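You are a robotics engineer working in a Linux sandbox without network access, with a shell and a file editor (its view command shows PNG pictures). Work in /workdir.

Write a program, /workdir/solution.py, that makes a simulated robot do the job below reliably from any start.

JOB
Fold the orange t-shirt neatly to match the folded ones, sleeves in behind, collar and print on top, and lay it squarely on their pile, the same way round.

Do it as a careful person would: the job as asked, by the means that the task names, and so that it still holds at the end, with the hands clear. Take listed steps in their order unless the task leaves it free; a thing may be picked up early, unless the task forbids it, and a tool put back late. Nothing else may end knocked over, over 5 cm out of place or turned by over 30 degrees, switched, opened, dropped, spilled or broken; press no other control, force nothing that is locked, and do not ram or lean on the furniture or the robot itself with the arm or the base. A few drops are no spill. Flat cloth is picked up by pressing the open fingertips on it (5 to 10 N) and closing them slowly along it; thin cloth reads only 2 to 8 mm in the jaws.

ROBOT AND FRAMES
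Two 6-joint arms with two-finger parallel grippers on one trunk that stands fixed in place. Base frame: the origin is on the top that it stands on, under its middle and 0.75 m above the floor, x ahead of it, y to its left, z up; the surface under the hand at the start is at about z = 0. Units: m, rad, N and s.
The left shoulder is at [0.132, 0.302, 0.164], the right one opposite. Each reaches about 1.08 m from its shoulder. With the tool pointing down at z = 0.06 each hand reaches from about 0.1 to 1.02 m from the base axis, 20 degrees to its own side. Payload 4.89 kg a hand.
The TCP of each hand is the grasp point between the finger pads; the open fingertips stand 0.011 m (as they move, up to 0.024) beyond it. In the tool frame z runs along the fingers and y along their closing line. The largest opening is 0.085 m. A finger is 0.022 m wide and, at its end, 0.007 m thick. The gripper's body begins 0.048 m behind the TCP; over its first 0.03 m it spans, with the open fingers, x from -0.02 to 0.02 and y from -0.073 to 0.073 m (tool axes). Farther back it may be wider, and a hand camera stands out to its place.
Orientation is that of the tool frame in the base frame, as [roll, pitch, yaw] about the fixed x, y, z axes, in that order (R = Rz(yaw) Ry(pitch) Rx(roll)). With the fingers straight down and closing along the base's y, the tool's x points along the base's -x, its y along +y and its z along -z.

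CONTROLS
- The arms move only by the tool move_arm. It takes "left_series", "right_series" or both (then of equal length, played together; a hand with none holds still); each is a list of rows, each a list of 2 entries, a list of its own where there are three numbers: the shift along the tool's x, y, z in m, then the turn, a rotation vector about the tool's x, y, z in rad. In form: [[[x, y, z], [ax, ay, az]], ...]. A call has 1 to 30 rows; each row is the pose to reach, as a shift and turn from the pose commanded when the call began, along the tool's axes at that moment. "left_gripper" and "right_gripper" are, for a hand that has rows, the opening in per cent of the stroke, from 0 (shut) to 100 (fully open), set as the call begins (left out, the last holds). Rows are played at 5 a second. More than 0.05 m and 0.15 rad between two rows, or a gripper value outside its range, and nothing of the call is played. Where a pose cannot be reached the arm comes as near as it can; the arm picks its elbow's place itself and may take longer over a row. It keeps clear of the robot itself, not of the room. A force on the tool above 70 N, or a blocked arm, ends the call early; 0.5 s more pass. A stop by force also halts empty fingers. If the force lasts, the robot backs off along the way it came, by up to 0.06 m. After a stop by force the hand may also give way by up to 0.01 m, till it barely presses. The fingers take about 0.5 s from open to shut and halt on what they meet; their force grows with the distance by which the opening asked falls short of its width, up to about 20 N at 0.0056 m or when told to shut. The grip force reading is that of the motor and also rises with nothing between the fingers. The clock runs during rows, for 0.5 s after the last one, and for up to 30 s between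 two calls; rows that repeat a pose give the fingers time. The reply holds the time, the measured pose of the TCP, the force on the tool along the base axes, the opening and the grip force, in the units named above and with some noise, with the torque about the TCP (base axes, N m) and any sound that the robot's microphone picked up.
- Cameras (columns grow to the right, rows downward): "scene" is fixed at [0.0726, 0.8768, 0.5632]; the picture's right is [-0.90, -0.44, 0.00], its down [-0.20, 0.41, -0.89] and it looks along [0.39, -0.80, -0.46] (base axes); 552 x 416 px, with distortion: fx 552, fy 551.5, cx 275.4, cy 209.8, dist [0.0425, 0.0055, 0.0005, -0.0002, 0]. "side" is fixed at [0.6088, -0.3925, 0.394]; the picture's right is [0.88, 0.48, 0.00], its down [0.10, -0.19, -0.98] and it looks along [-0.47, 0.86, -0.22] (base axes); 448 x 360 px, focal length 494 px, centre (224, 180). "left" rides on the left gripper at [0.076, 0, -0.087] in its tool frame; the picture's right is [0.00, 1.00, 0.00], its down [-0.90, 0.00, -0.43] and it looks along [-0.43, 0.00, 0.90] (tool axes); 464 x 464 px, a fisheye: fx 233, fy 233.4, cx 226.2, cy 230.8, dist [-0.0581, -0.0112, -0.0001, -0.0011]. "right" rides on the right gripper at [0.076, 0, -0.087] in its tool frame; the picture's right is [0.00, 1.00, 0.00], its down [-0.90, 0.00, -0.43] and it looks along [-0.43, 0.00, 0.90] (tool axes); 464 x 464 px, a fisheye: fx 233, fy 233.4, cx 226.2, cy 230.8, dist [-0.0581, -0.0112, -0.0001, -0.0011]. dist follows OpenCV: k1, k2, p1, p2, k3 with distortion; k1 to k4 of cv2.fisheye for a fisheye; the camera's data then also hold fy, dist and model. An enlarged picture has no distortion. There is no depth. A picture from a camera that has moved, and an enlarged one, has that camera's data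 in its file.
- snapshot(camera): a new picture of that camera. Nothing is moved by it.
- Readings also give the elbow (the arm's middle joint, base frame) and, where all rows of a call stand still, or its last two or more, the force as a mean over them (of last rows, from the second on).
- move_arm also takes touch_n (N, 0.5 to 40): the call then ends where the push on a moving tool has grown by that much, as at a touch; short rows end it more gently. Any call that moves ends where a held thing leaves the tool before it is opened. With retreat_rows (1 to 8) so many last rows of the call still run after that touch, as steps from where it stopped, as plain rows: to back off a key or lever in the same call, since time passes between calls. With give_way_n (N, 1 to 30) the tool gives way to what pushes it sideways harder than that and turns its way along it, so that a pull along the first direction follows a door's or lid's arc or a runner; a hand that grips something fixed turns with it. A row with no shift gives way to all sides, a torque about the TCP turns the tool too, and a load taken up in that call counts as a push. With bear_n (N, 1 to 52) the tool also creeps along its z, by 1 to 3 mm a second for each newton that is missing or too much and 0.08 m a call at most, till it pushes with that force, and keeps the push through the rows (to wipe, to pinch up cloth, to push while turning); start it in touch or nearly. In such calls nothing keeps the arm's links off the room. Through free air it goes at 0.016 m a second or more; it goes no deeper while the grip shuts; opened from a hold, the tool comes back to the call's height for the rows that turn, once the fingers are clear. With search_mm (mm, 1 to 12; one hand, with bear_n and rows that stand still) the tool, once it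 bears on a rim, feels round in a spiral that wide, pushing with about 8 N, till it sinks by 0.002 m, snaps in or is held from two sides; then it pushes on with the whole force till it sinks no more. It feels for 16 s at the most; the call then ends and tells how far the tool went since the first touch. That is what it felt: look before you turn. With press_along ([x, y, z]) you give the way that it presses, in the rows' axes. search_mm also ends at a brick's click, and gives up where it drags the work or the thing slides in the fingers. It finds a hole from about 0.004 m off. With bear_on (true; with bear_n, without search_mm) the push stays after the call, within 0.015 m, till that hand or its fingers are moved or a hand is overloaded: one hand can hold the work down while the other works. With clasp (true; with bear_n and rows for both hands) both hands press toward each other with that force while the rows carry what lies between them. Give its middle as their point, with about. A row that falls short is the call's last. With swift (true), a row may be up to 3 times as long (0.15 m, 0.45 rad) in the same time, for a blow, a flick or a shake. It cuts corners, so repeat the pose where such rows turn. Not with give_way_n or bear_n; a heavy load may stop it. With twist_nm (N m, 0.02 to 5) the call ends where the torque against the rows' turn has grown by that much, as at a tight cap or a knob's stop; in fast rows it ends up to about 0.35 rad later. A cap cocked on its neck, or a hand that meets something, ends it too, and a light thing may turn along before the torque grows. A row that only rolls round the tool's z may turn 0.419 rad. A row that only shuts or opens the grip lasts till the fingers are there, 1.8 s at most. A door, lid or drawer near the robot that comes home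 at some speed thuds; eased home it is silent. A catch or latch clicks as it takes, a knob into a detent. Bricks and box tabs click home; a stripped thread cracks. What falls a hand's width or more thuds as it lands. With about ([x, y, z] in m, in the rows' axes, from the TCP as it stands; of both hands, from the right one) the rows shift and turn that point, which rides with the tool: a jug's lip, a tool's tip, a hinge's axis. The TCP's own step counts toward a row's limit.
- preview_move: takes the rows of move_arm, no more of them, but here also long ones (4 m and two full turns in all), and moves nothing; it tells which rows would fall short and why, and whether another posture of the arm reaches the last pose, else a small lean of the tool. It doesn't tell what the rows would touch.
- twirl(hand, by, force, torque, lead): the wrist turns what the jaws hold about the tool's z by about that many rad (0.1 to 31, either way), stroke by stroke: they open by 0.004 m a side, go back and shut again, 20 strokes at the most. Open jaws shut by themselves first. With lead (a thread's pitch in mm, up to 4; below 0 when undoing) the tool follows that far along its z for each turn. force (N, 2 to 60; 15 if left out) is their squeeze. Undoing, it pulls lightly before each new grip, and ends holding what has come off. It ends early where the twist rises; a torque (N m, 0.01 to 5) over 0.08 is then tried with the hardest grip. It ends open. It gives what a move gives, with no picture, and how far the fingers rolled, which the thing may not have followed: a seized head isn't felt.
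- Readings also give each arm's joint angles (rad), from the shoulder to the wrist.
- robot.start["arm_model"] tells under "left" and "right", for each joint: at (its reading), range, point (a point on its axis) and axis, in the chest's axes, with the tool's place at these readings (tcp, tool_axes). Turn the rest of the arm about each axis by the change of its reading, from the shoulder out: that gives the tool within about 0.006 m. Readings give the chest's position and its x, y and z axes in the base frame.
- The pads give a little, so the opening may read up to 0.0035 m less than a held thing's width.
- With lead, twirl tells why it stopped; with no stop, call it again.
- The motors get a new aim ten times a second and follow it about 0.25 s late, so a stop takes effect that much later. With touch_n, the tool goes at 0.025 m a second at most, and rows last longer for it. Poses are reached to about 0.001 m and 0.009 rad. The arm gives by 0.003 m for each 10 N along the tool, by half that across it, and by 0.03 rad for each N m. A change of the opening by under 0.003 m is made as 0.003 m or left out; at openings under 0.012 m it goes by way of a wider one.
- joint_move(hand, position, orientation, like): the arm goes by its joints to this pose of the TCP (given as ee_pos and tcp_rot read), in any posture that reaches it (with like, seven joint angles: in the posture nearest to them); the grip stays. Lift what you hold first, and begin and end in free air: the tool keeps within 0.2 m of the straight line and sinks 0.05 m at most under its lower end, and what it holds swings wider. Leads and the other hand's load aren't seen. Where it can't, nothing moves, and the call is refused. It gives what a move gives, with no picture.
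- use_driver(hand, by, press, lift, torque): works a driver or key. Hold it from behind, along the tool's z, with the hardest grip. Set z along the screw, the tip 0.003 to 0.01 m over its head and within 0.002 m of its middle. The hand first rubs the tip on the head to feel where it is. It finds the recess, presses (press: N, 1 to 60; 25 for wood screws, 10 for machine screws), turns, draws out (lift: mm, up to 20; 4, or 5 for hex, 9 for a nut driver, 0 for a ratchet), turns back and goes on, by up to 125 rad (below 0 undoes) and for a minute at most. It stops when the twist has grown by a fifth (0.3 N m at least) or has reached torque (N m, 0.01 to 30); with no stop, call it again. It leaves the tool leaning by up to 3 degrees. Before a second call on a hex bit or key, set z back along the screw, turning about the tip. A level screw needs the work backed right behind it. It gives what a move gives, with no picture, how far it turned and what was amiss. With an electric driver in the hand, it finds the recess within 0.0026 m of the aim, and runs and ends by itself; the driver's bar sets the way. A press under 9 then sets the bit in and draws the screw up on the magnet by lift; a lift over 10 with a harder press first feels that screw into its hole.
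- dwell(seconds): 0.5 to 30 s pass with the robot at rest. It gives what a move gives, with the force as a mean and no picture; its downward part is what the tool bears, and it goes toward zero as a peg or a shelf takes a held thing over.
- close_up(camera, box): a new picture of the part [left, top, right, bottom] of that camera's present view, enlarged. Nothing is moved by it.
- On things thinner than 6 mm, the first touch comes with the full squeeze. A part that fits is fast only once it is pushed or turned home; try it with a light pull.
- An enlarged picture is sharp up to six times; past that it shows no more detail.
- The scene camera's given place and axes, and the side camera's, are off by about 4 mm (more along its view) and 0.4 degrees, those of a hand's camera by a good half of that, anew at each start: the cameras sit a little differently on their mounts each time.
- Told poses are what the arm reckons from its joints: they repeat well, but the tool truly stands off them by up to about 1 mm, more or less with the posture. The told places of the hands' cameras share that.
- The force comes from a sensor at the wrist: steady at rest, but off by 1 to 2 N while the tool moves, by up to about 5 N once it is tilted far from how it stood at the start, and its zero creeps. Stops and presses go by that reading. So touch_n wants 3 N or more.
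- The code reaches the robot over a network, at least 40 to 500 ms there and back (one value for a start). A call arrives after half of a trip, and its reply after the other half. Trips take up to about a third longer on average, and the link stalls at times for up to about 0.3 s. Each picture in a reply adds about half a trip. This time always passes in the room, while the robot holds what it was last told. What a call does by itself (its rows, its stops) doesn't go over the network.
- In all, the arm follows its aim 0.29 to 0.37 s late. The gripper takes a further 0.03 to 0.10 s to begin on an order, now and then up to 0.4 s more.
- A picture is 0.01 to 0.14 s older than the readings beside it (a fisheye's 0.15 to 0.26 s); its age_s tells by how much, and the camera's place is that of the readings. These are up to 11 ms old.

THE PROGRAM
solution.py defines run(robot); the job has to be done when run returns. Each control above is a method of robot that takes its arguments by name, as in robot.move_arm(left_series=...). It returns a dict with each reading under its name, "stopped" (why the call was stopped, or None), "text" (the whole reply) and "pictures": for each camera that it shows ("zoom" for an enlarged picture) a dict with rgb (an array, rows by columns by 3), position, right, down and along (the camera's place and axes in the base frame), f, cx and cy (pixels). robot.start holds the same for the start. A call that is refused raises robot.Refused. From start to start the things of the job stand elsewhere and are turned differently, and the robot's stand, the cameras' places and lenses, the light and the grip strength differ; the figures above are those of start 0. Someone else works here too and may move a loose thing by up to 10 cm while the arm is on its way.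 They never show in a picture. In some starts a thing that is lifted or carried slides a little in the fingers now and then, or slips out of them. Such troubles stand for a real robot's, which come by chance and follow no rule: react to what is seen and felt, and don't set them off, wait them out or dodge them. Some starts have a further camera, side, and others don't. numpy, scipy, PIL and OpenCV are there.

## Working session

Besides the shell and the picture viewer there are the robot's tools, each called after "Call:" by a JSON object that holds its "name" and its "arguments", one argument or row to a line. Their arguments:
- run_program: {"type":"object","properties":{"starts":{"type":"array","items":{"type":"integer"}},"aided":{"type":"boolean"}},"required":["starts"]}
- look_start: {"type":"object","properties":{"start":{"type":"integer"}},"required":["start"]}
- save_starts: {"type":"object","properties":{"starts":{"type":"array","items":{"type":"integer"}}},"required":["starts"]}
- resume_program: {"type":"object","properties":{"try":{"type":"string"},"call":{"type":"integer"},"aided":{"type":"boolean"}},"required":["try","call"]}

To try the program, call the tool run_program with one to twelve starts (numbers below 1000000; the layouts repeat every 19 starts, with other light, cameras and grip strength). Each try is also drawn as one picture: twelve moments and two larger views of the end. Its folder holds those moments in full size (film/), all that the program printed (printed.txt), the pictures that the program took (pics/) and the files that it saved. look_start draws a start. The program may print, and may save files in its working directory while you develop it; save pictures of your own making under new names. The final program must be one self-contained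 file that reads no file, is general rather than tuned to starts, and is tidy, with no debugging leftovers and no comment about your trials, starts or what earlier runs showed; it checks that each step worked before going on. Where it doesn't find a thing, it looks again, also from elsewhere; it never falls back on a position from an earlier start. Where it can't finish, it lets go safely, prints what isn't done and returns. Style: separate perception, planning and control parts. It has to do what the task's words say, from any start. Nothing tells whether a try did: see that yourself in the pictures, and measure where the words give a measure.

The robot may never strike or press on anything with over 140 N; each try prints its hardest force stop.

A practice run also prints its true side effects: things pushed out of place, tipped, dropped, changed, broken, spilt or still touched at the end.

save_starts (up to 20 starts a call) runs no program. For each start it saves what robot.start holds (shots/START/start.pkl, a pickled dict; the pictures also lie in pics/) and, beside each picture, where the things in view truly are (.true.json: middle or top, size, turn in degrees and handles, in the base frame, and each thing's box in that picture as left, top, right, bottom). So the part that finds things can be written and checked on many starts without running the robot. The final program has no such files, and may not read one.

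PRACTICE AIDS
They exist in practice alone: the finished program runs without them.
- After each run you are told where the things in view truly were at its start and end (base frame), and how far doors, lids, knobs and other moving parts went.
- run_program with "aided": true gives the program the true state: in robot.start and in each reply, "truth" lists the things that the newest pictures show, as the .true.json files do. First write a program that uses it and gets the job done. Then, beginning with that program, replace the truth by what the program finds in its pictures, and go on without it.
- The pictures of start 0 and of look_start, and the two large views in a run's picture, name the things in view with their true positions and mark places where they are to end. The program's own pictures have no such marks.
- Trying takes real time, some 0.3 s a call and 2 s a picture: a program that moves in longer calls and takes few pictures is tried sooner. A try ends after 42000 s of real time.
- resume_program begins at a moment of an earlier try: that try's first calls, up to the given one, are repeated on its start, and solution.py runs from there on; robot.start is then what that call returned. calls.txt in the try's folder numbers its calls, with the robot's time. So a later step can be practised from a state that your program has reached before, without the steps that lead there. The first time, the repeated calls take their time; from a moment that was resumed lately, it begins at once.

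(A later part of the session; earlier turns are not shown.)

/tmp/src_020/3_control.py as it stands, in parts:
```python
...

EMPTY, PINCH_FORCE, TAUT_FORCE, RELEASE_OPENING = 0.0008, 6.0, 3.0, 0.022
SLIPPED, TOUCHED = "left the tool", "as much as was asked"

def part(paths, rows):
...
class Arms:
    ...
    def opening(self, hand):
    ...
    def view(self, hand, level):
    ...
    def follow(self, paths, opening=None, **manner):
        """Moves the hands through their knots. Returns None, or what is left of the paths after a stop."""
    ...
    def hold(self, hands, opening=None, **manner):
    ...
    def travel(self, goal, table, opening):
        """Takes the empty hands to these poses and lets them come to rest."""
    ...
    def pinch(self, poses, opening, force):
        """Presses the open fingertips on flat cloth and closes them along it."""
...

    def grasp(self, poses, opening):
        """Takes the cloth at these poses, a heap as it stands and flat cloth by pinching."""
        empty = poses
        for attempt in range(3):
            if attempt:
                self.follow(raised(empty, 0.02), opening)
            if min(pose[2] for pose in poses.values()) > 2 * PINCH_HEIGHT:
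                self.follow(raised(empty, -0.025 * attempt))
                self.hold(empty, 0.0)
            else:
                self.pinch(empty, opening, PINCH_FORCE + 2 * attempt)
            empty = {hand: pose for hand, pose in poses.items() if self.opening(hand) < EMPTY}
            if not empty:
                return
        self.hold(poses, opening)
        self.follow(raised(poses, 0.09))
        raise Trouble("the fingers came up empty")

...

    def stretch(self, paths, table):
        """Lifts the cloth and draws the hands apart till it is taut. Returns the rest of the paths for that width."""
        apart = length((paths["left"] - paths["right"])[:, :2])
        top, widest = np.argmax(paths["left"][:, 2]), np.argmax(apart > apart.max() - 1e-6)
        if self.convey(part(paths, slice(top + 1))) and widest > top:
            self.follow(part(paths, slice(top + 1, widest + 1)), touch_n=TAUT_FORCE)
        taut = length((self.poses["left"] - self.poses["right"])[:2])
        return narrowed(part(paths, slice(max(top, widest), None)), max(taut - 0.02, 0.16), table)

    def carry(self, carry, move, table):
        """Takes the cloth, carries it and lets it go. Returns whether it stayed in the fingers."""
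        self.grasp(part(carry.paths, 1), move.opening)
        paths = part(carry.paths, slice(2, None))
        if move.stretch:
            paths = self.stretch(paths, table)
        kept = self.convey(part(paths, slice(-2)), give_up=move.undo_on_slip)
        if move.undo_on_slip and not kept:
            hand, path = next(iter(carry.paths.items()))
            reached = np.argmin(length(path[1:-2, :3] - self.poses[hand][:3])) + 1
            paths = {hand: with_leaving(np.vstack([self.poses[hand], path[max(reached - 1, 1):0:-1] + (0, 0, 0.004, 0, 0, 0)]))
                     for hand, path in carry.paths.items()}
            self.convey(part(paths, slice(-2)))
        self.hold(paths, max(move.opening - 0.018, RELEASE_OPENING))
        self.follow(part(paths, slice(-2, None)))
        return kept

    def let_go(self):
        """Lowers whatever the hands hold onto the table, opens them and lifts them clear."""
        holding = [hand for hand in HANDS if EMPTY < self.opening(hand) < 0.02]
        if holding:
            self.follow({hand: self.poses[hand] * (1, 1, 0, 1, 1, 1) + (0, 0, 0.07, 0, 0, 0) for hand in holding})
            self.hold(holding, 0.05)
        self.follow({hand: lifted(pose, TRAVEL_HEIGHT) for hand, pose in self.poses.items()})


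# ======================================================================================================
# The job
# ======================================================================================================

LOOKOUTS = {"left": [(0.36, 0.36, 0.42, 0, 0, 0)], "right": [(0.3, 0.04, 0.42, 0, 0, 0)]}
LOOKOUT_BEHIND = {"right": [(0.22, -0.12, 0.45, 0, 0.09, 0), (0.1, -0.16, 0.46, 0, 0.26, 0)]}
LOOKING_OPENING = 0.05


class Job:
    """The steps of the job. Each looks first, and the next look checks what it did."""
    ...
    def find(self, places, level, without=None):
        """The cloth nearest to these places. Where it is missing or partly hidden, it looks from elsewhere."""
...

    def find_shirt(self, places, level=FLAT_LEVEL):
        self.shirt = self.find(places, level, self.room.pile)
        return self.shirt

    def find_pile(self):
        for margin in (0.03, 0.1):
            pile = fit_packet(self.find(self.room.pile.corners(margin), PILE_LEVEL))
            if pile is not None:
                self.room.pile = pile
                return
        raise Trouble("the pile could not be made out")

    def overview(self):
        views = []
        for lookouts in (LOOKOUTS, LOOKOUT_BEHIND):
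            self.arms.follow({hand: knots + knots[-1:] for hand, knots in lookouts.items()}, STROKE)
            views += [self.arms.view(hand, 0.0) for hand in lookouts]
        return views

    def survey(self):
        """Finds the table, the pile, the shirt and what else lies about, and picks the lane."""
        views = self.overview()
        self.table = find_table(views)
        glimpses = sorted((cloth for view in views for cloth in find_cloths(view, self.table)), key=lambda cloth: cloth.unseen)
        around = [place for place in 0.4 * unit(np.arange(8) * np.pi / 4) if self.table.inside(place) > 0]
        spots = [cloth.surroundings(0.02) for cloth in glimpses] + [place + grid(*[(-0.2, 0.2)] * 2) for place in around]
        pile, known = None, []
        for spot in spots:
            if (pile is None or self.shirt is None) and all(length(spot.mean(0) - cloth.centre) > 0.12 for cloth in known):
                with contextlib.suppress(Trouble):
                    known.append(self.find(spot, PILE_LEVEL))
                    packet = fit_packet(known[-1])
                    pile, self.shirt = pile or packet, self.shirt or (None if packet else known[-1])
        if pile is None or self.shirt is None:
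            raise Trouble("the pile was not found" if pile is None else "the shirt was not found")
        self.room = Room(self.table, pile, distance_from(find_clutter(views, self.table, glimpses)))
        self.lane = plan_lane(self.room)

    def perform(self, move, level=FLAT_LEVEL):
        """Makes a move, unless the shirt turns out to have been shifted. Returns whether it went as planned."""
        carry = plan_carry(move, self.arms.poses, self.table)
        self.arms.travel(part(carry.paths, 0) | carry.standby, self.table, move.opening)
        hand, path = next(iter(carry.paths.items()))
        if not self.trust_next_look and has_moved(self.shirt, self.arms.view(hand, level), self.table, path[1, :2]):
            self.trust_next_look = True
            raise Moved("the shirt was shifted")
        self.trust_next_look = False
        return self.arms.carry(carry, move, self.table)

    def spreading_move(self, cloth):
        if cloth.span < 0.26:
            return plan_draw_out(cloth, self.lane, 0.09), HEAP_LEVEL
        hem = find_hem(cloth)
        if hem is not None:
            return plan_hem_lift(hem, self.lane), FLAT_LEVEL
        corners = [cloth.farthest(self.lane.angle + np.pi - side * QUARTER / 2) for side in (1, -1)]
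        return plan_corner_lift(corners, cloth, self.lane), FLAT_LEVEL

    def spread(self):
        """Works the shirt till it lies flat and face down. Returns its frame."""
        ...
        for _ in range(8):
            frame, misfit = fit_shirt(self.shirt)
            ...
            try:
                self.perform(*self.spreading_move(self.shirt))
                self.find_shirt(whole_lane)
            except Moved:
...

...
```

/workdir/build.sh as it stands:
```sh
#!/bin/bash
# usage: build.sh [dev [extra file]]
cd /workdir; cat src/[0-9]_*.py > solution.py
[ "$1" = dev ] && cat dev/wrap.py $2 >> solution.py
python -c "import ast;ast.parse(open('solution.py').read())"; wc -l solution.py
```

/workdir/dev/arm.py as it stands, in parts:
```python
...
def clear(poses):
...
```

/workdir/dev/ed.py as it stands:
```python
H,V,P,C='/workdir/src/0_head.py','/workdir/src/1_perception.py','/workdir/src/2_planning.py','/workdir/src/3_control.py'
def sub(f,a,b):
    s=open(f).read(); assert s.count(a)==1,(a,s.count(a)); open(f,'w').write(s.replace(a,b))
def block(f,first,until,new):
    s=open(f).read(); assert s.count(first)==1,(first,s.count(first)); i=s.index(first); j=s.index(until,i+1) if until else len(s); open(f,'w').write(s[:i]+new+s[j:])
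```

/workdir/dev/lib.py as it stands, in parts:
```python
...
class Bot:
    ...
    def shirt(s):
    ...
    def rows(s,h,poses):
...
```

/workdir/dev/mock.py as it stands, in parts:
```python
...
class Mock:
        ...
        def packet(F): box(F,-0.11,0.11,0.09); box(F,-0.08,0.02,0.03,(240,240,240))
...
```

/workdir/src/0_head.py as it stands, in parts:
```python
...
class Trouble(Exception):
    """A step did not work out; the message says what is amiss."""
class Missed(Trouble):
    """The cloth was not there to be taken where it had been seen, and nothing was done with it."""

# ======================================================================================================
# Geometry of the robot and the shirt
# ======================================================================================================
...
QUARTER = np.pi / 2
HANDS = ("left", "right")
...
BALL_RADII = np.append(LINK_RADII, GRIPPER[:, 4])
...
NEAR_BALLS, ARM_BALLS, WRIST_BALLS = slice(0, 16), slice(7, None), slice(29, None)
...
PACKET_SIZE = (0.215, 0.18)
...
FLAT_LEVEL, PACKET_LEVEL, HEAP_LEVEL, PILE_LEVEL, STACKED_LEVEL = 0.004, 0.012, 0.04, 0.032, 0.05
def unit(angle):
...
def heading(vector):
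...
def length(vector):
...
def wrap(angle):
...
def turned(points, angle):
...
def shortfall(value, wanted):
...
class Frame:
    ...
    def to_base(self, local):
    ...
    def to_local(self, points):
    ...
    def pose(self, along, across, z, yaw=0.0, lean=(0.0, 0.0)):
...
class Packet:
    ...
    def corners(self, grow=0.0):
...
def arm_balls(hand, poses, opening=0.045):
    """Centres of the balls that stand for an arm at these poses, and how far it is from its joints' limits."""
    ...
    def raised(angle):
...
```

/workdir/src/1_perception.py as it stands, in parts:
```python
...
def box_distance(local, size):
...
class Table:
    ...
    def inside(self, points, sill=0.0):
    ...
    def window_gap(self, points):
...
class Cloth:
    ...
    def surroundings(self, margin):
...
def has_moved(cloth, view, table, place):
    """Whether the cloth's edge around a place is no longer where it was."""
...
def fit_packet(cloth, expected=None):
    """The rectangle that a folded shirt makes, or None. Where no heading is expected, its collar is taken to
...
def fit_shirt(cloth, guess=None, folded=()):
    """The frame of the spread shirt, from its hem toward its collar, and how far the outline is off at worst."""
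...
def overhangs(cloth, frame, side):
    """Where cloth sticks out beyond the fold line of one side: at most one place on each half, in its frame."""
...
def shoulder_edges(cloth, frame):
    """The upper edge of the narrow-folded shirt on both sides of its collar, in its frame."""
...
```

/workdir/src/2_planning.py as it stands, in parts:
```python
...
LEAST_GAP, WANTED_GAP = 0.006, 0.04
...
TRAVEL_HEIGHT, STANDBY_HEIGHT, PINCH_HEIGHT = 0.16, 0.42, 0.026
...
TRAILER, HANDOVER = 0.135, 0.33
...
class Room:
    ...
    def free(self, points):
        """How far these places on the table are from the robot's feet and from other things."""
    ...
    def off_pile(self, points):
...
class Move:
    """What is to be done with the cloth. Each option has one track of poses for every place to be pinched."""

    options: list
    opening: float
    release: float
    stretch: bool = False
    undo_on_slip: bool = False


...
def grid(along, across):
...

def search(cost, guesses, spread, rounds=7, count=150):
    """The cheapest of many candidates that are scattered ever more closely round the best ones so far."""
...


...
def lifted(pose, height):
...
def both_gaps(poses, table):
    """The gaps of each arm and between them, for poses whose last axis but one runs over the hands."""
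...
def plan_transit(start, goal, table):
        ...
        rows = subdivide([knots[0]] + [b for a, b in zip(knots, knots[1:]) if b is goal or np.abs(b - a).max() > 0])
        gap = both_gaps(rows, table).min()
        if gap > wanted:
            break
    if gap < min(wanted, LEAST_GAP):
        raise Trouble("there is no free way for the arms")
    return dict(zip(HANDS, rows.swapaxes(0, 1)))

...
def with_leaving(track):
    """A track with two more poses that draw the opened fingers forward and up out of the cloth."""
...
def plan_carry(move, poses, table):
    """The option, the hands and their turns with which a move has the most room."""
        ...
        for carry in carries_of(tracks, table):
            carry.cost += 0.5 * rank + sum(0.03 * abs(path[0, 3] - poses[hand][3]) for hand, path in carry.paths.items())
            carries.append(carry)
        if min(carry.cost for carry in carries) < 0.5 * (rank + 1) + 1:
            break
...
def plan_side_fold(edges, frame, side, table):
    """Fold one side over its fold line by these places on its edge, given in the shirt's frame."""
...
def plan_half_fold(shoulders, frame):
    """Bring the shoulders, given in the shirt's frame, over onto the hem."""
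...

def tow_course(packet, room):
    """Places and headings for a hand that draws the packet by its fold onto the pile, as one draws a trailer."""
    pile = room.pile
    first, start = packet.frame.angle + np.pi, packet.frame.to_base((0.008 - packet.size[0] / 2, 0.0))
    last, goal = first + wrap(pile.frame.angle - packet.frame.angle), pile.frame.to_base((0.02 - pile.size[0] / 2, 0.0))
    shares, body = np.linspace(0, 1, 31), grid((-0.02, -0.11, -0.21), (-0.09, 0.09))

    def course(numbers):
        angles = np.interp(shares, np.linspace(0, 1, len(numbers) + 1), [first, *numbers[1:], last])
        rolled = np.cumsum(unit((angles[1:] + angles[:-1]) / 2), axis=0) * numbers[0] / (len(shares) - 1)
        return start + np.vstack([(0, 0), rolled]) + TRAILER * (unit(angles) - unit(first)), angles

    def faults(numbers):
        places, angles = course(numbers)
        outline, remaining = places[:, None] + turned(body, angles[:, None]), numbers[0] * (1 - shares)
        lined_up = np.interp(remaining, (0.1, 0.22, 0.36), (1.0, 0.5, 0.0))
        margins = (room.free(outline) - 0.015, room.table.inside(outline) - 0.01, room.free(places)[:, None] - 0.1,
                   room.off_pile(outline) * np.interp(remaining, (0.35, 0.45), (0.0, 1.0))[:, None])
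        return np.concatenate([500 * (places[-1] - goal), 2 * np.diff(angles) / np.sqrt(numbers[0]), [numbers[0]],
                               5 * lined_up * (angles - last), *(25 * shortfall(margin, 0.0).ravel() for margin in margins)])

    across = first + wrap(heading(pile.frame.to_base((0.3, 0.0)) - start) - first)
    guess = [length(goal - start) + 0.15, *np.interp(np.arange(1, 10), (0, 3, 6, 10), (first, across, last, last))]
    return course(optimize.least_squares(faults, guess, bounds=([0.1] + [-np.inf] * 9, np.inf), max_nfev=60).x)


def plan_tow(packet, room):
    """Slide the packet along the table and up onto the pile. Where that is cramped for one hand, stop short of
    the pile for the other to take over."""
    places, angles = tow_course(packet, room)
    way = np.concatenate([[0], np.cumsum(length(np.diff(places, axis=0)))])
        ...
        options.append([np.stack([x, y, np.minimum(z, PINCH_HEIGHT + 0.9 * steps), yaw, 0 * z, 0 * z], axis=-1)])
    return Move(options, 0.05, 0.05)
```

```bash
cd /workdir; cat dev/t16.py; cat dev/t15.py; cat dev/t9.py; cat dev/t7.py; cat dev/mock.py; ls dev tools runs; cat tools/top.py
```

```text
exec(open('/workdir/dev/t9.py').read().split("if __name__=='__main__':\n    room,lane=load")[0])
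for i in map(int,sys.argv[1:]):
    room=room_of(i); lane=plan_lane(room); pk0=Packet(Frame(lane.to_base((0.105,0)),lane.angle+np.pi),np.array([0.215,0.18]))
    for HANDOVER in (0.3,0.33,0.36):
        pk=pk0; o=[]
        for leg in range(2):
            c=plan_carry(plan_tow(pk,room),poses,room.table); h,p=next(iter(c.paths.items())); e=p[-3]
            o.append('%s c%.1f g%.3f lean %.2f n%d %s'%(h,c.cost,c.gap,length(p[:,4:]).max(),len(p),why(c,room.table)))
            if e[2]>0.08: break
            a=e[3]+QUARTER; a+=np.pi*(np.cos(a-heading(p[-4]-e))<0); pk=Packet(Frame(e[:2]+0.0995*unit(a),a),pk.size); o.append('[%s turn %.0f off pile %.3f]'%(e[:2],np.degrees(wrap(room.pile.frame.angle-a)),room.off_pile(pk.corners()).min()))
        print(i,HANDOVER,*o)
        if len(o)==1: break
exec(open('/workdir/dev/t9.py').read().split("if __name__=='__main__':\n    room,lane=load")[0])
from montage import montage
ims=[]
for i in map(int,sys.argv[1:]):
    room=room_of(i); lane=plan_lane(room); pk=Packet(Frame(lane.to_base((0.105,0)),lane.angle+np.pi),np.array([0.215,0.18])); m=plan_tow(pk,room)
    cs=sorted(carries_of(m.options[0],room.table),key=lambda c:c.cost); print(i,round(np.degrees(wrap(room.pile.frame.angle-pk.frame.angle))))
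    for h in HANDS:
        c=[c for c in cs if h in c.paths][0]; print('   %.1f %.3f lean %.2f'%(c.cost,c.gap,length(c.paths[h][:,4:]).max()),h,why(c,room.table))
    im=np.zeros((700,700,3),np.uint8); im[room.table.inside(MAP)>0]=90; im[room.free(MAP)<0]=200; im[room.off_pile(MAP)<0]=(50,90,200)
    px=lambda P:np.round((P-MAP_CORNER)/CELL).astype(np.int32); tr=m.options[0][0]
    for p in tr[::5]: cv2.polylines(im,[px(Frame(p[:2],p[3]-QUARTER).to_base([(0,0.09),(-0.21,0.09),(-0.21,-0.09),(0,-0.09)]))],True,(0,200,0))
    cv2.polylines(im,[px(tr[:,:2])],False,(0,255,255),2); im=im.transpose(1,0,2)[::-1,::-1].copy(); cv2.putText(im,str(i),(5,120),0,1,(255,255,255),2); ims.append(im[90:,130:])
cv2.imwrite('viz/a.png',montage(ims,4,480))
exec(open('/workdir/dev/t7.py').read().split("if __name__=='__main__':\n  for i in map")[0])
import pickle
np.set_printoptions(precision=3,suppress=True,linewidth=170)
def load(d):
    e,o,a,sz,cl,lo,la=pickle.load(open('/workdir/runs/%s/room.pkl'%d,'rb')); return Room(Table(e),Packet(Frame(o,a),sz),cl.astype(np.float32)),Frame(lo,la)
poses={'left':np.array([0.36,0.36,0.42,0,0,0]),'right':np.array([0.3,0.04,0.42,0,0,0])}
def near(L,R,n=4):
    a,b=arm_balls('left',L)[0],arm_balls('right',R)[0]; d=length(a[:,None]-b)-BALL_RADII[:,None]-BALL_RADII
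    return [(int(i),int(j),round(float(d[i,j]),3)) for i,j in zip(*np.unravel_index(np.argsort(d,axis=None)[:n],d.shape))]
if __name__=='__main__':
    room,lane=load('018_start69'); print(lane)
    c=plan_carry(plan_hem_lift(np.array([(0.5,0.35),(0.235,0.2)]),lane),poses,room.table)
    for k in(-4,-3,-2,-1): print(c.paths['left'][k],c.paths['right'][k],near(c.paths['left'][k],c.paths['right'][k]))
    print(near(c.paths['left'][-3],c.paths['right'][-2]),near(c.paths['left'][-2],c.paths['right'][-3]))
    L=np.array([0.46,-0.098,0.036,np.radians(37),-0.08,-0.06]);R=np.array([0.567,-0.007,0.052,np.radians(37),0.24,0.18]); print('73',near(L,R))
    room,lane=load('018_start72'); R=np.array([0.422,-0.174,0.084,np.radians(-45),-0.07,0.07]); b=arm_balls('right',R)[0]
    n,d,_=[e for e in room.table.edges if e[2]][0]
    for i in range(14,36): print(i,b[i],'beyond edge %.3f'%(b[i,:2]@n-d+BALL_RADII[i]),'along %.3f'%(b[i,:2]@unit(heading(n)+QUARTER)),'gap %.3f'%(room.table.window_gap(b[i])-BALL_RADII[i]))
exec(open('/workdir/dev/t6.py').read().split("if __name__=='__main__':\n  for i in map")[0])
LEAST_GAP=-1
def why(c,table):
    B={h:arm_balls(h,p) for h,p in c.paths.items()}; out=[]
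    for h,(b,sl) in B.items():
        arm=b[:,ARM_BALLS]; R=BALL_RADII[ARM_BALLS]
        for n,g in (('post',post_gap(arm)-BERTH_RADII[ARM_BALLS]),('win',table.window_gap(arm)-R),('slack',sl[:,None]),('own',ball_gap(b[:,WRIST_BALLS],BERTH_RADII[WRIST_BALLS]+0.007,b[:,NEAR_BALLS],BERTH_RADII[NEAR_BALLS])[:,None])):
            k,j=np.unravel_index(g.argmin(),g.shape)
            if g.min()<0.018: out.append('%s %s %.3f k%d/%d b%d'%(h[0],n,g.min(),k,len(g),j+7))
    if len(B)==2:
        d=length(B['left'][0][:,:,None]-B['right'][0][:,None])-BERTH_RADII[:,None]-BERTH_RADII
        if d.min()<0.018: out.append('apart %.3f k%d b%d b%d'%(d.min(),*np.unravel_index(d.argmin(),d.shape)))
    return out
if __name__=='__main__':
  for i in map(int,sys.argv[2:]):
    room=room_of(i); lane=plan_lane(room); print(i,lane.origin.round(3),round(np.degrees(lane.angle))); poses={'left':np.array([0.36,0.36,0.42,0,0,0]),'right':np.array([0.3,0.04,0.42,0,0,0])}
    for name,m in moves(i,room,lane):
        if name in sys.argv[1].split(','):
            c=plan_carry(m,poses,room.table); print('  ',name,''.join(h[0] for h in c.paths),'%.1f'%c.cost,[round(np.degrees(wrap(p[1,3]-lane.angle))) for p in c.paths.values()],why(c,room.table))
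import sys,os,pickle,numpy as np,cv2,time
from scipy.spatial.transform import Rotation as Rot
i=int(sys.argv[1]); SLIP=[int(x) for x in sys.argv[2:]]
os.makedirs('/tmp/mock_start%d'%i,exist_ok=True); os.chdir('/tmp/mock_start%d'%i)
S={}; exec(open('/workdir/solution.py').read(),S)
start=pickle.load(open('/workdir/shots/%d/start.pkl'%i,'rb')); edges,po,pa,ps,cl,hc=pickle.load(open('/workdir/dev/rooms.pkl','rb'))[i]
MAP,Frame=S['MAP'],S['Frame']; T=S['Table'](edges)
class Mock:
    class Refused(Exception): pass
    def __init__(s):
        s.start=start; s.t=0; s.stage=0; s.o={h:0.085 for h in('left','right')}; s.shut=0; s.nc=0
        s.p={h:np.array(start[h+'_ee_pos']) for h in s.o}; s.R={h:Rot.from_euler('xyz',start[h+'_tcp_rot']).as_matrix() for h in s.o}; s.yaw={h:0. for h in s.o}
    def reply(s,stopped=None):
        r={'t':s.t,'text':'','stopped':stopped}
        for h in s.o:
            r|={h+'_ee_pos':s.p[h].tolist(),h+'_tcp_rot':Rot.from_matrix(s.R[h]).as_euler('xyz').tolist(),h+'_opening':s.o[h],h+'_force':[0,0,0],h+'_joint angles':[0]*6+[S['SIDE'][h]*s.yaw[h]]}
        return r
    def move_arm(s,**k):
        stop=None; hs=[h for h in s.o if h+'_series' in k]; n=len(k[hs[0]+'_series']); assert 1<=n<=30
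        if s.shut and n>6:
            s.nc+=1
            if s.nc in SLIP: n=n//2; stop='the held thing left the tool'
        if 'touch_n' in k: n=max(1,n-1); stop='the force on the tool changed by as much as was asked'
        for h in hs:
            rows=np.array(k[h+'_series']); a=np.concatenate([np.zeros((1,2,3)),rows]); assert np.isfinite(a).all()
            assert np.linalg.norm(np.diff(a[:,0],axis=0),axis=1).max()<=(0.15 if k.get('swift') else 0.05); Rs=Rot.from_rotvec(a[:,1]); assert (Rs[:-1].inv()*Rs[1:]).magnitude().max()<=0.15
            for j in range(1,n+1):
                y=np.arctan2(*-(s.R[h]@Rs[j].as_matrix())[1::-1,0]); s.yaw[h]+=S['wrap'](y-s.yaw[h])
            s.p[h]=s.p[h]+s.R[h]@rows[n-1,0]; s.R[h]=s.R[h]@Rs[n].as_matrix()
            if h+'_gripper' in k:
                g=k[h+'_gripper']; assert 0<=g<=100; s.o[h]=max(0.003,g*0.00085)
                if g==0: s.shut=1
                elif s.shut==1: s.shut=0; s.stage+=1
                elif s.shut==2: s.shut=0
        if stop and 'left the' in stop: s.o[hs[0]]=0; s.shut=2 if s.stage==5 else 1
        s.t+=0.2*n+0.7; return s.reply(stop)
    def texture(s):
        im=np.zeros((700,700,3),np.uint8)+np.uint8([90,48,25]); im[T.inside(MAP,0.13)>0]=(200,195,195); im[T.inside(MAP)>0]=(128,132,125)
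        def poly(F,P,c=(200,85,55)): cv2.fillPoly(im,[np.round((F.to_base(np.array(P,float))-S['MAP_CORNER'])/0.002).astype(np.int32)],c)
        def box(F,a,b,w,c=(200,85,55)): poly(F,[(a,w),(b,w),(b,-w),(a,-w)],c)
        def packet(F): box(F,-0.11,0.11,0.09); box(F,-0.08,0.02,0.03,(240,240,240))
        packet(Frame(po,pa)); L=S['_job'][0].lane; k=s.stage
        up=[(0,0.155),(0.255,0.16),(0.27,0.17),(0.3,0.21),(0.36,0.2),(0.403,0.125),(0.435,0.055)]; fo=[(0,0.088),(0.418,0.088),(0.435,0.055)]
        def mir(P): return [(a,-b) for a,b in P[::-1]]
        if k==0: F=Frame(hc,1.7); poly(F,0.082*S['unit'](np.arange(20)*np.pi/10)); box(F,0,0.125,0.03)
        if k==1: poly(L,[(0.12,0.11),(0.3,0.08),(0.42,0),(0.3,-0.08),(0.12,-0.11)])
        if k==2: poly(L,[(0.08,0.155),(0.33,0.16),(0.37,0.19),(0.37,-0.19),(0.33,-0.16),(0.08,-0.155)])
        if k==3: poly(L,up+mir(up))
        if k==4: poly(L,fo+mir(up))
        if k==5: poly(L,fo+mir(fo))
        if k==6: packet(Frame(L.to_base((0.105,0)),L.angle+np.pi))
        return im
    def snapshot(s,camera):
        h=camera if camera in s.o else 'left'; c0=start['pictures'][h]; R0=Rot.from_euler('xyz',start[h+'_tcp_rot']).as_matrix(); M=s.R[h]@R0.T; c=dict(c0)
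        c['position']=s.p[h]+M@(np.array(c0['position'])-start[h+'_ee_pos'])
        for k in('right','down','along'): c[k]=M@c0[k]
        u,v=np.meshgrid(np.arange(464),np.arange(464)); x,y=(u-c['cx'])/c['f'],(v-c['cy'])/c['fy']; r=np.hypot(x,y)+1e-9
        A=np.linspace(0,1.25,200); a=np.interp(r,A*np.polyval([*c['dist'][::-1],1],A**2),A)
        d=np.dstack([np.sin(a)*x/r,np.sin(a)*y/r,np.cos(a)])@np.array([c['right'],c['down'],c['along']])
        P=c['position'][:2]+d[...,:2]*((0.01-c['position'][2])/np.minimum(d[...,2],-0.01))[...,None]; q=((P-S['MAP_CORNER'])/0.002).astype(np.float32)
        c['rgb']=cv2.remap(s.texture(),q[...,0],q[...,1],1,borderMode=cv2.BORDER_REPLICATE)
        return s.reply()|{'pictures':{camera:c}}
S['run'](Mock())
dev:
__pycache__
arm.py
cal.py
cal2.py
e11.py
e14.py
ed.py
lib.py
mock.py
rooms.pkl
survey.py
t1.py
t10.py
t11.py
t12.py
t13.py
t14.py
t15.py
t16.py
t2.py
t3.py
t4.py
t5.py
t6.py
t7.py
t8.py
t9.py
v1.py
wrap.py

runs:
002_start4
003_start4
004_start0
005_start0
005_start17
005_start4
006_start0
007_start0
007_start12
007_start16
007_start5
008_start0
008_start12
008_start13
008_start16
008_start19
008_start24
008_start31
008_start32
008_start35
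008_start38
008_start43
008_start5
009_start38
010_start38
011_start38
012_start38
013_start38
014_start38
015_start0
015_start1
015_start2
015_start3
015_start4
015_start5
015_start6
015_start7
015_start8
015_start9
016_start10
016_start11
016_start12
016_start13
016_start14
016_start15
016_start16
016_start17
016_start18
017_start0
018_start57
018_start58
018_start60
018_start62
018_start63
018_start64
018_start65
018_start69
018_start70
018_start72
018_start73
018_start74
019_start0
019_start1
020_start105
020_start112
020_start118
020_start120
020_start121
020_start127
020_start84
020_start85
020_start88
020_start91
020_start95
020_start98
021_start0
021_start1
021_start5

tools:
__pycache__
cam.py
frames.py
last
montage.py
sheet.py
top.py
# top.py px first last dirs... : high resolution top-down crops of the pictures behind the FOUND lines -> viz/a.png
import sys,re,json,glob,cv2,numpy as np
sys.path.insert(0,'/workdir/tools')
from montage import montage
def top(png,c,half,z,n=420,ang=0.0):
    j=json.load(open(png[:-4]+'.json'))
    im=cv2.imread(png); u=np.linspace(half,-half,n); A,B=np.meshgrid(u,u,indexing='ij')
    X=c[0]+A*np.cos(ang)-B*np.sin(ang); Y=c[1]+A*np.sin(ang)+B*np.cos(ang)
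    P=np.dstack([X,Y,np.full_like(X,z)])-np.array(j['position'])
    x,y,zz=P@np.array(j['right']),P@np.array(j['down']),P@np.array(j['along'])
    r=np.hypot(x,y)+1e-9; a=np.arctan2(r,zz); s=a*np.polyval([*j.get('dist',[0,0,0,0])[::-1],1.0],a**2)/r
    if j.get('model')!='fisheye': s=1/zz
    return cv2.remap(im,(j['cx']+j['f']*s*x).astype(np.float32),(j['cy']+j.get('fy',j['f'])*s*y).astype(np.float32),cv2.INTER_CUBIC)
def founds(d):
    L=list(open(d+'/log.txt')); res=[]
    pics=sorted(p for p in glob.glob(d+'/pics/*.png') if not p.split('/')[-1].startswith('000'))
    snaps=[int(l.split()[0]) for l in open(d+'/calls.txt') if 'snapshot' in l or 'close_up' in l]
    off=0
    m=re.search(r'RESUMED (\d+)',''.join(L))
    if m: off=int(m[1])
    snaps=snaps[len(snaps)-len(pics):]
    for i,l in enumerate(L):
        m=re.match(r'FOUND v(\d+) #(\d+) c=\[(.*?), (.*?)\] area=(\S+) span=(\S+)',l)
        if m and int(m[2])+off in snaps:
            ang=0.0; z=0.005
            for x in L[i+1:i+6]:
                if x.startswith('FOUND'): break
                f=re.match(r'FIT .*\] (\S+) misfit (\S+)',x)
                if f and float(f[2])<0.04: ang=np.radians(float(f[1]))
                f=re.match(r'PACKET \(\[.*?\], (\S+),',x)
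                if f: ang=np.radians(float(f[1]))
                f=re.match(r'TRUTH c \[.*?, .*?, (.*?)\]',x)
                if f: z=float(f[1])
            res.append(dict(v=int(m[1]),png=pics[snaps.index(int(m[2])+off)],c=(float(m[3]),float(m[4])),span=float(m[6]),ang=ang,z=z,call=int(m[2])+off))
    return res
if __name__=='__main__':
    w,a,b=map(int,sys.argv[1:4]); rows=[]
    for d in sys.argv[4:]:
        F=founds(d); F=F[a:b] if b else F[a:]; row=[]
        for f in F:
            im=top(f['png'],f['c'],max(0.16,f['span']/2+0.02),f['z'],w,f['ang'])
            cv2.putText(im,'%s v%d #%d'%(d.split('start')[-1],f['v'],f['call']),(3,14),0,0.5,(0,255,255),1); row.append(im)
        rows.append(row)
    n=max(map(len,rows)); ims=[]
    for r in rows: ims+=r+[np.zeros((w,w,3),np.uint8)]*(n-len(r))
    cv2.imwrite('/workdir/viz/a.png',montage(ims,n,w))
```

```bash
cd /workdir; export OMP_NUM_THREADS=1 OPENBLAS_NUM_THREADS=1; cat > /tmp/e.py <<'EOF'
exec(open('/workdir/dev/ed.py').read())
block(P,'def tow_course(packet, room):','def plan_tow(packet, room):','''def tow_course(packet, room):
    """Places and headings for a hand that draws the packet by its fold onto the pile. The packet follows like a
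    trailer and skids sideways as little as it can."""
    pile = room.pile
    first, start = packet.frame.angle + np.pi, packet.frame.to_base((0.008 - packet.size[0] / 2, 0.0))
    last, goal = first + wrap(pile.frame.angle - packet.frame.angle), pile.frame.to_base((0.02 - pile.size[0] / 2, 0.0))
    shares, body = np.linspace(0, 1, 31), grid((-0.02, -0.11, -0.21), (-0.09, 0.09))

    def course(numbers):
        angles = np.interp(shares, np.linspace(0, 1, len(numbers) + 1), [first, *numbers[1:], last])
        rolled = np.cumsum(unit((angles[1:] + angles[:-1]) / 2), axis=0) * numbers[0] / (len(shares) - 1)
        places = start + np.vstack([(0, 0), rolled]) + TRAILER * (unit(angles) - unit(first))
        return places + np.outer(shares, goal - places[-1]), angles, goal - places[-1]

    def faults(numbers):
        places, angles, skid = course(numbers)
        outline, remaining = places[:, None] + turned(body, angles[:, None]), length(places - goal)
        lined_up = np.interp(remaining, (0.1, 0.22, 0.36), (1.0, 0.5, 0.0))
        margins = (room.free(outline) - 0.015, room.table.inside(outline) - 0.01, room.free(places)[:, None] - 0.1,
                   room.off_pile(outline) * np.interp(remaining, (0.35, 0.45), (0.0, 1.0))[:, None])
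        return np.concatenate([60 * skid, 2 * np.diff(angles) / np.sqrt(numbers[0]), [numbers[0]],
                               5 * lined_up * (angles - last), *(25 * shortfall(margin, 0.0).ravel() for margin in margins)])

    direct, across = length(goal - start), first + wrap(heading(pile.frame.to_base((0.3, 0.0)) - start) - first)
    guess = [direct, *np.interp(np.arange(1, 10), (0, 3, 6, 10), (first, across if direct > 0.45 else first, last, last))]
    limits = [0.5 * direct] + [-np.inf] * 9, [1.6 * direct] + [np.inf] * 9
    return course(optimize.least_squares(faults, guess, bounds=limits, max_nfev=60).x)[:2]


''')
sub(P,"    return Move(options, 0.05, 0.05)","    return Move(options, 0.05, 0.05, reluctance=3.5)")
sub(P,'''    """What is to be done with the cloth. Each option has one track of poses for every place to be pinched."""

    options: list
    opening: float
    release: float
''','''    """What is to be done with the cloth. Each option has one track of poses for every place to be pinched, and
    costs by the reluctance more than the one before it. The openings are those for taking and for letting go."""

    options: list
    opening: float
    release: float
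    reluctance: float = 0.5
''')
sub(P,"carry.cost += 0.5 * rank + sum(","carry.cost += move.reluctance * rank + sum(")
sub(P,"< 0.5 * (rank + 1) + 1:","< move.reluctance * (rank + 1) + 1:")
sub(P,'''    if gap < min(wanted, LEAST_GAP):
        raise Trouble("there is no free way for the arms")
    return dict(zip(HANDS, rows.swapaxes(0, 1)))''','''    paths = dict(zip(HANDS, rows.swapaxes(0, 1)))
    for hand, path in paths.items():
        off_window = (table.window_gap(arm_balls(hand, path)[0]) - BALL_RADII)[:, ARM_BALLS].min(-1)
        if off_window.min() < min(off_window[0] - 0.005, 0.0):
            raise Trouble("there is no free way for the arms")
    return paths''')
sub(P,'''        gap = both_gaps(rows, table).min()
        if gap > wanted:
            break''','''        if both_gaps(rows, table).min() > wanted:
            break''')
EOF
python /tmp/e.py; cat dev/t6.py | head -40; sed -i 's/for HANDOVER in (0.3,0.33,0.36)/for HANDOVER in (0.33,)/' dev/t16.py; time python dev/t16.py 0 1 2 3 4 5 6 7 8 9 10 11 12 13 14 15 16 17 18
```

```text
exec(open('/workdir/dev/t5.py').read().split("if __name__=='__main__':\n  ims=[]\n  for i in range(19):\n    room=")[0])
class C: pass
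def moves(i,room,lane):
    s,V=survey(i); heap=min(find_cloths(V('left',HEAP_LEVEL),room.table),key=lambda c:length(c.centre-rooms[i][5]))
    yield 'S1',plan_draw_out(heap,lane,0.09)
    c=C(); c.centre=lane.to_base((0.25,0))
    yield 'S2',plan_corner_lift(lane.to_base([(0.12,0.1),(0.12,-0.11)]),c,lane)
    yield 'S3',plan_hem_lift(lane.to_base([(0.085,0.155),(0.085,-0.15)]),lane)
    for side in(1,-1): yield 'F%d'%side,plan_side_fold([(0.012,side*0.155),(0.315,side*0.205)],lane,side,room.table)
    yield 'H',plan_half_fold([(0.43,0.07),(0.43,-0.07)],lane)
    yield 'T',plan_tow(Packet(Frame(lane.to_base((0.105,0)),lane.angle+np.pi),np.array([0.225,0.18])),room)
if __name__=='__main__':
  for i in map(int,sys.argv[1:]):
    room=room_of(i); lane=plan_lane(room); poses={'left':np.array([0.36,0.36,0.42,0,0,0]),'right':np.array([0.3,0.04,0.42,0,0,0])}; o=[]
    for name,m in moves(i,room,lane):
        t=time.time()
        try:
            c=plan_carry(m,poses,room.table); o.append('%s:%s c%.1f g%.3f l%.2f (%.0fs)'%(name,''.join(h[0] for h in c.paths),c.cost,c.gap,max(length(p[:,4:]).max() for p in c.paths.values()),time.time()-t))
        except Trouble as e: o.append(name+':FAIL')
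    print(i,' | '.join(o))
0 0.33 left c0.0 g0.031 lean 0.00 n33 []
1 0.33 right c1.7 g0.026 lean 0.41 n33 []
2 0.33 right c1.6 g0.033 lean 0.32 n32 []
3 0.33 left c3.6 g0.029 lean 0.10 n26 [] [[-0.112 -0.231] turn -44 off pile 0.050] right c1.6 g0.025 lean 0.40 n15 []
4 0.33 left c3.8 g0.028 lean 0.20 n27 [] [[-0.135 -0.217] turn -41 off pile 0.053] right c1.5 g0.026 lean 0.40 n15 []
5 0.33 left c0.1 g0.032 lean 0.10 n32 []
6 0.33 right c3.8 g0.019 lean 0.51 n35 []
7 0.33 right c0.6 g0.031 lean 0.20 n30 []
8 0.33 left c3.5 g0.034 lean 0.00 n24 [] [[-0.105 -0.292] turn -58 off pile 0.028] right c2.1 g0.026 lean 0.50 n15 []
9 0.33 right c1.9 g0.025 lean 0.41 n32 []
10 0.33 right c3.5 g0.017 lean 0.51 n33 ['r own 0.017 k17/33 b7']
11 0.33 left c3.5 g0.038 lean 0.00 n23 [] [[-0.08  -0.243] turn -38 off pile 0.063] right c1.1 g0.021 lean 0.30 n15 []
12 0.33 left c0.1 g0.030 lean 0.00 n32 []
13 0.33 left c0.0 g0.035 lean 0.00 n32 []
14 0.33 right c2.9 g0.023 lean 0.51 n33 []
15 0.33 left c3.6 g0.031 lean 0.10 n26 [] [[-0.136 -0.274] turn -61 off pile 0.029] right c1.9 g0.024 lean 0.51 n15 []
16 0.33 left c0.0 g0.058 lean 0.00 n28 []
17 0.33 right c1.6 g0.026 lean 0.41 n31 []
18 0.33 right c2.8 g0.024 lean 0.51 n33 []
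real	7m31.550s
user	6m59.928s
sys	0m27.667s
```

```bash
cd /workdir; export OMP_NUM_THREADS=1 OPENBLAS_NUM_THREADS=1; cat > /tmp/e.py <<'EOF'
exec(open('/workdir/dev/ed.py').read())
sub(C,"EMPTY, PINCH_FORCE, TAUT_FORCE, RELEASE_OPENING = 0.0008, 6.0, 3.0, 0.022","EMPTY, WELL_FILLED, PINCH_FORCE, TAUT_FORCE = 0.0005, 0.0013, 6.0, 3.0")
block(C,'    def grasp(self, poses, opening):','    def stretch(self, paths, table):','''    def holding(self, hands):
        return [hand for hand in hands if EMPTY < self.opening(hand) < 0.03]

    def grasp(self, poses, opening):
        """Takes the cloth at these poses, a heap as it stands and flat cloth by pinching."""
        empty = poses
        for attempt, enough in enumerate((WELL_FILLED, WELL_FILLED, EMPTY)):
            if attempt:
                self.follow(raised(empty, 0.02), opening)
            if min(pose[2] for pose in poses.values()) > 2 * PINCH_HEIGHT and attempt < 2:
                self.follow(raised(empty, -0.035 * attempt))
                self.hold(empty, 0.0)
            else:
                self.pinch(empty, min(opening, 0.05), PINCH_FORCE + 2 * attempt)
            empty = {hand: pose for hand, pose in poses.items() if self.opening(hand) < enough}
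            if not empty:
                return
        self.hold(poses, opening)
        self.follow(raised(poses, 0.09))
        raise Missed("the fingers came up empty")

    def convey(self, paths, all_hands=False):
        """Carries the cloth along these paths for as long as one hand has it, or all hands where that is asked.
        Returns whether every hand has kept it."""
        rest, kept = self.follow(paths), True
        while rest is not None:
            if all_hands or not self.holding(paths):
                return False
            rest, kept = self.follow(rest), False
        return kept and len(self.holding(paths)) == len(paths)

''')
block(C,'    def carry(self, carry, move, table):','# ======================================================================================================\n# The job','''    def carry(self, carry, move, table):
        """Takes the cloth, carries it and lets it go. Returns whether it stayed in the fingers."""
        self.grasp(part(carry.paths, 1), move.opening)
        paths = part(carry.paths, slice(2, None))
        if move.stretch:
            paths = self.stretch(paths, table)
        kept = self.convey(part(paths, slice(-2)), move.undo_on_slip)
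        if move.undo_on_slip and not kept and self.holding(paths):
            hand, path = next(iter(carry.paths.items()))
            reached = np.argmin(length(path[1:-2, :3] - self.poses[hand][:3])) + 1
            paths = {hand: with_leaving(np.vstack([self.poses[hand], path[max(reached - 1, 1):0:-1] + (0, 0, 0.004, 0, 0, 0)]))
                     for hand, path in carry.paths.items()}
            self.convey(part(paths, slice(-2)))
        if self.holding(paths):
            self.release(part(paths, slice(-2, None)), move.release)
        else:
            self.release({hand: lifted(self.poses[hand], TRAVEL_HEIGHT) for hand in paths}, move.release)
        return kept

    def release(self, way_out, opening):
        self.hold(way_out, opening)
        self.follow(way_out)

    def let_go(self):
        """Lowers whatever the hands hold onto the table, opens them and lifts them clear."""
        holding = self.holding(HANDS)
        if holding:
            with contextlib.suppress(Trouble):
                self.follow({hand: self.poses[hand] * (1, 1, 0, 1, 1, 1) + (0, 0, 0.07, 0, 0, 0) for hand in holding})
        with contextlib.suppress(Trouble):
            self.release({hand: lifted(pose, TRAVEL_HEIGHT) for hand, pose in self.poses.items()}, LOOKING_OPENING)


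''')
sub(C,'''LOOKING_OPENING = 0.05
''','')
sub(C,'''SLIPPED, TOUCHED =''','''LOOKING_OPENING = 0.05
SLIPPED, TOUCHED =''')
block(C,'    def find_shirt(self, places, level=FLAT_LEVEL):','    def overview(self):','''    def find_shirt(self, places, level=FLAT_LEVEL):
        self.shirt = self.find(places, level, self.room.pile)
        return self.shirt

    def find_pile(self):
        """Measures the pile anew, in case it has been shifted."""
        pile = self.room.pile
        for margin in (0.03, 0.1):
            seen = fit_packet(self.find(pile.corners(margin), PILE_LEVEL), pile.frame.angle)
            if seen is not None and length(seen.frame.origin - pile.frame.origin) < 0.15:
                self.room.pile = seen
                return

''')
block(C,'    def perform(self, move, level=FLAT_LEVEL):','    def spreading_move(self, cloth):','''    def perform(self, move, level=FLAT_LEVEL):
        """Makes a move, unless the shirt turns out to have been shifted. Returns whether the cloth stayed in the
        fingers, and where they let go."""
        carry = plan_carry(move, self.arms.poses, self.table)
        self.arms.travel(part(carry.paths, 0) | carry.standby, self.table, move.opening)
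        hand, path = next(iter(carry.paths.items()))
        if not self.trust_next_look and has_moved(self.shirt, self.arms.view(hand, level), self.table, path[1, :2]):
            self.trust_next_look = True
            raise Missed("the shirt was shifted")
        self.trust_next_look = False
        kept = self.arms.carry(carry, move, self.table)
        return kept, np.mean([self.arms.poses[hand][:2] for hand in carry.paths], axis=0)

''')
block(C,'            try:\n                self.perform(*self.spreading_move(self.shirt))',None,'''            try:
                kept, place = self.perform(*self.spreading_move(self.shirt))
                self.find_shirt(whole_lane if kept else around(place, 0.22))
            except Missed:
                self.find_shirt(self.shirt.surroundings(0.08), HEAP_LEVEL if self.shirt.span < 0.26 else FLAT_LEVEL)
        raise Trouble("the shirt could not be spread flat")

    def fold_sides(self, frame, folded):
        """Folds both sides and their sleeves onto the back, and whatever sticks out after that. Returns the
        shirt's frame."""
        for _ in range(8):
            sides = [side for side in (1, -1) if overhangs(self.shirt, frame, side)]
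            if not sides:
                return frame
            side = sides[0]
            edges = (overhangs if side in folded else side_edges)(self.shirt, frame, side)
            with contextlib.suppress(Missed):
                self.perform(plan_side_fold(edges, frame, side, self.table))
                folded = {*folded, side}
            frame, misfit = fit_shirt(self.find_shirt(self.shirt.surroundings(0.02)), frame, folded)
            if misfit > 0.06:
                break
        raise Trouble("the sides could not be folded in")

    def fold(self, frame):
        """Folds the sides in and then the upper half over the lower one. Returns the packet."""
        folded = set()
        for _ in range(3):
            frame, folded = self.fold_sides(frame, folded), {1, -1}
            places = self.shirt.surroundings(0.03)
            with contextlib.suppress(Missed):
                if self.perform(plan_half_fold(shoulder_edges(self.shirt, frame), frame))[0]:
                    places = frame.to_base(grid((-0.04, 0.26), (-0.12, 0.12)))
            packet = fit_packet(self.find_shirt(places, PACKET_LEVEL), frame.angle + np.pi)
            if packet is not None:
                return packet
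            frame, misfit = fit_shirt(self.shirt, frame, folded)
            if misfit > 0.04:
                break
        raise Trouble("the shirt could not be folded in half")

    def spread_and_fold(self):
        """Begins anew from the spreading where a fold has gone wrong."""
        for _ in range(2):
            with contextlib.suppress(Trouble):
                return self.fold(self.spread())
            self.arms.let_go()
            self.find_shirt(self.shirt.surroundings(0.05))
        return self.fold(self.spread())

    def stack(self, packet):
        """Draws the packet onto the pile, in as many stages as it takes."""
        self.find_pile()
        for _ in range(5):
            move, places, angle = plan_tow(packet, self.room), packet.corners(0.08), packet.frame.angle
            with contextlib.suppress(Missed):
                kept, place = self.perform(move, PACKET_LEVEL)
                course = move.options[0][0]
                reached = course[np.argmin(length(course[:, :2] - place))]
                if kept and self.room.off_pile(place) < 0.05 and length(course[-1, :2] - place) < 0.06:
                    return
                angle = reached[3] + QUARTER
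                places = around(reached[:2] + PACKET_SIZE[0] / 2 * unit(angle), 0.16)
            packet = fit_packet(self.find_shirt(places, PACKET_LEVEL), angle)
            if packet is None:
                raise Trouble("the folded shirt came apart on its way to the pile")
        raise Trouble("the folded shirt could not be brought onto the pile")

    def check_stack(self):
        pile = self.room.pile
        top = fit_packet(self.find(pile.corners(0.04), STACKED_LEVEL), pile.frame.angle)
        if top is None or box_distance(pile.frame.to_local(top.corners()), pile.size).max() > 0.03:
            raise Trouble("the shirt does not lie squarely on the pile")


def run(robot):
    job = Job(robot)
    try:
        job.survey()
        job.stack(job.spread_and_fold())
        job.check_stack()
    except (Trouble, robot.Refused) as trouble:
        job.arms.let_go()
        print(f"Not done: {trouble}.")
''')
sub(C,'''        around = [place for place in 0.4 * unit(np.arange(8) * np.pi / 4) if self.table.inside(place) > 0]
        spots = [cloth.surroundings(0.02) for cloth in glimpses] + [place + grid(*[(-0.2, 0.2)] * 2) for place in around]''','''        elsewhere = [place for place in 0.4 * unit(np.arange(8) * np.pi / 4) if self.table.inside(place) > 0]
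        spots = [cloth.surroundings(0.02) for cloth in glimpses] + [around(place, 0.2) for place in elsewhere]''')
sub(P,'''def search(cost, guesses''','''def around(place, margin):
    return place + grid((-margin, margin), (-margin, margin))


def search(cost, guesses''')
sub(C,"if kept and self.room.off_pile(place) < 0.05 and length(course[-1, :2] - place) < 0.06:","if kept and length(course[-1, :2] - place) < 0.06:")
EOF
python /tmp/e.py; ./build.sh dev; grep -n "Moved" solution.py; time python dev/mock.py 3; grep -v '^  #' /tmp/mock_start3/log.txt | cut -c1-200
```

```text
1380 solution.py
Not done: the cloth is nowhere to be seen.
36 s real, t=157
Mon Dec 28 13:20:03 2026
TABLE ['-45:0.437w', '45:0.553', '135:0.381']
  view left [0.44, 0.22, 0.33, -0.01, -0.01, 0.01] cpu 0.1
FOUND v01 #7 c=[0.359, 0.211] area=0.022 span=0.198 unseen=0.00 white=0
PACKET None
  view right [-0.18, -0.08, 0.31, -0.59, -0.03, -0.06] cpu 0.1
FOUND v02 #9 c=[-0.226, -0.029] area=0.036 span=0.266 unseen=0.00 white=1407
PACKET ([-0.226, -0.029], -48.0, [0.209, 0.17])
LANE [0.518, 0.195] -134
FIT () [0.271, 0.216] 6.9 misfit 0.270
STEP plan_draw_out after #9 t=9
CARRY cost 0.0 gap 0.096 cpu 0.1 r [0.36, 0.2] yaw -40 lean [0.0, 0.0]
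  transit cpu 0.7
  view right [0.34, 0.13, 0.37, 2.36, -0.03, 0.02] cpu 0.1
FOUND v03 #19 c=[0.355, 0.025] area=0.046 span=0.340 unseen=0.00 white=0
FIT () [0.263, 0.06] -32.2 misfit 0.247
STEP plan_corner_lift after #19 t=29
CARRY cost 2.2 gap 0.021 cpu 1.9 r [0.496, 0.033] yaw -43 lean [-0.07, 0.07] l [0.356, 0.164] yaw -43 lean [0.0, 0.0]
  view right [0.45, 0.0, 0.35, -0.76, 0.02, -0.05] cpu 0.1
FOUND v04 #31 c=[0.359, 0.031] area=0.097 span=0.454 unseen=0.00 white=0
FIT () [0.485, -0.078] 140.4 misfit 0.096
STEP plan_hem_lift after #31 t=51
CARRY cost 1.8 gap 0.020 cpu 0.4 r [0.555, 0.036] yaw 46 lean [-0.14, -0.14] l [0.356, 0.228] yaw -134 lean [0.0, 0.0]
  view right [0.45, 0.02, 0.37, -0.71, -0.02, -0.01] cpu 0.1
FOUND v05 #42 c=[0.367, 0.038] area=0.147 span=0.515 unseen=0.00 white=0
FIT () [0.519, 0.197] -133.5 misfit 0.006
STEP plan_side_fold after #42 t=72
CARRY cost 1.1 gap 0.019 cpu 0.3 l [0.616, 0.089] yaw -133 lean [0.0, 0.0] r [0.452, -0.162] yaw -43 lean [-0.22, 0.21]
  view right [0.42, -0.0, 0.35, -0.75, 0.01, 0.05] cpu 0.1
FOUND v06 #52 c=[0.339, 0.066] area=0.113 span=0.489 unseen=0.00 white=0
FIT {1} [0.517, 0.198] -133.7 misfit 0.005
STEP plan_side_fold after #52 t=86
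CARRY cost 0.4 gap 0.023 cpu 0.4 l [0.406, 0.288] yaw -134 lean [0.0, 0.0] r [0.16, 0.114] yaw 46 lean [0.0, 0.0]
  view right [0.4, 0.12, 0.36, 0.79, 0.0, 0.0] cpu 0.1
FOUND v07 #62 c=[0.368, 0.039] area=0.080 span=0.465 unseen=0.00 white=0
FIT {1, -1} [0.519, 0.196] -133.9 misfit 0.004
STEP plan_half_fold after #62 t=100
CARRY cost 0.6 gap 0.025 cpu 0.7 r [0.279, -0.162] yaw 136 lean [0.0, 0.0] l [0.171, -0.058] yaw -44 lean [0.07, -0.07]
  view left [0.5, 0.07, 0.3, -0.75, 0.01, -0.04] cpu 0.1
FOUND v08 #72 c=[0.445, 0.12] area=0.040 span=0.281 unseen=0.00 white=1513
PACKET ([0.445, 0.12], 46.3, [0.22, 0.18])
  view right [-0.26, -0.1, 0.32, 4.16, 0.04, -0.02] cpu 0.1
FOUND v09 #74 c=[-0.225, -0.029] area=0.036 span=0.266 unseen=0.00 white=1420
PACKET ([-0.225, -0.029], -47.9, [0.208, 0.17])
STEP plan_tow after #74 t=123
CARRY cost 3.6 gap 0.031 cpu 0.3 l [0.375, 0.046] yaw -44 lean [0.0, 0.0]
  view left [-0.02, -0.31, 0.31, -1.62, -0.03, -0.02] cpu 0.1
  view right [-0.01, -0.15, 0.4, 1.55, 0.08, 0.04] cpu 0.1
  transit cpu 0.7
  view right [-0.16, -0.19, 0.52, 3.17, -0.12, 0.06] cpu 0.1
TROUBLE in find : the cloth is nowhere to be seen
real	0m36.976s
user	0m34.700s
sys	0m2.060s
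```

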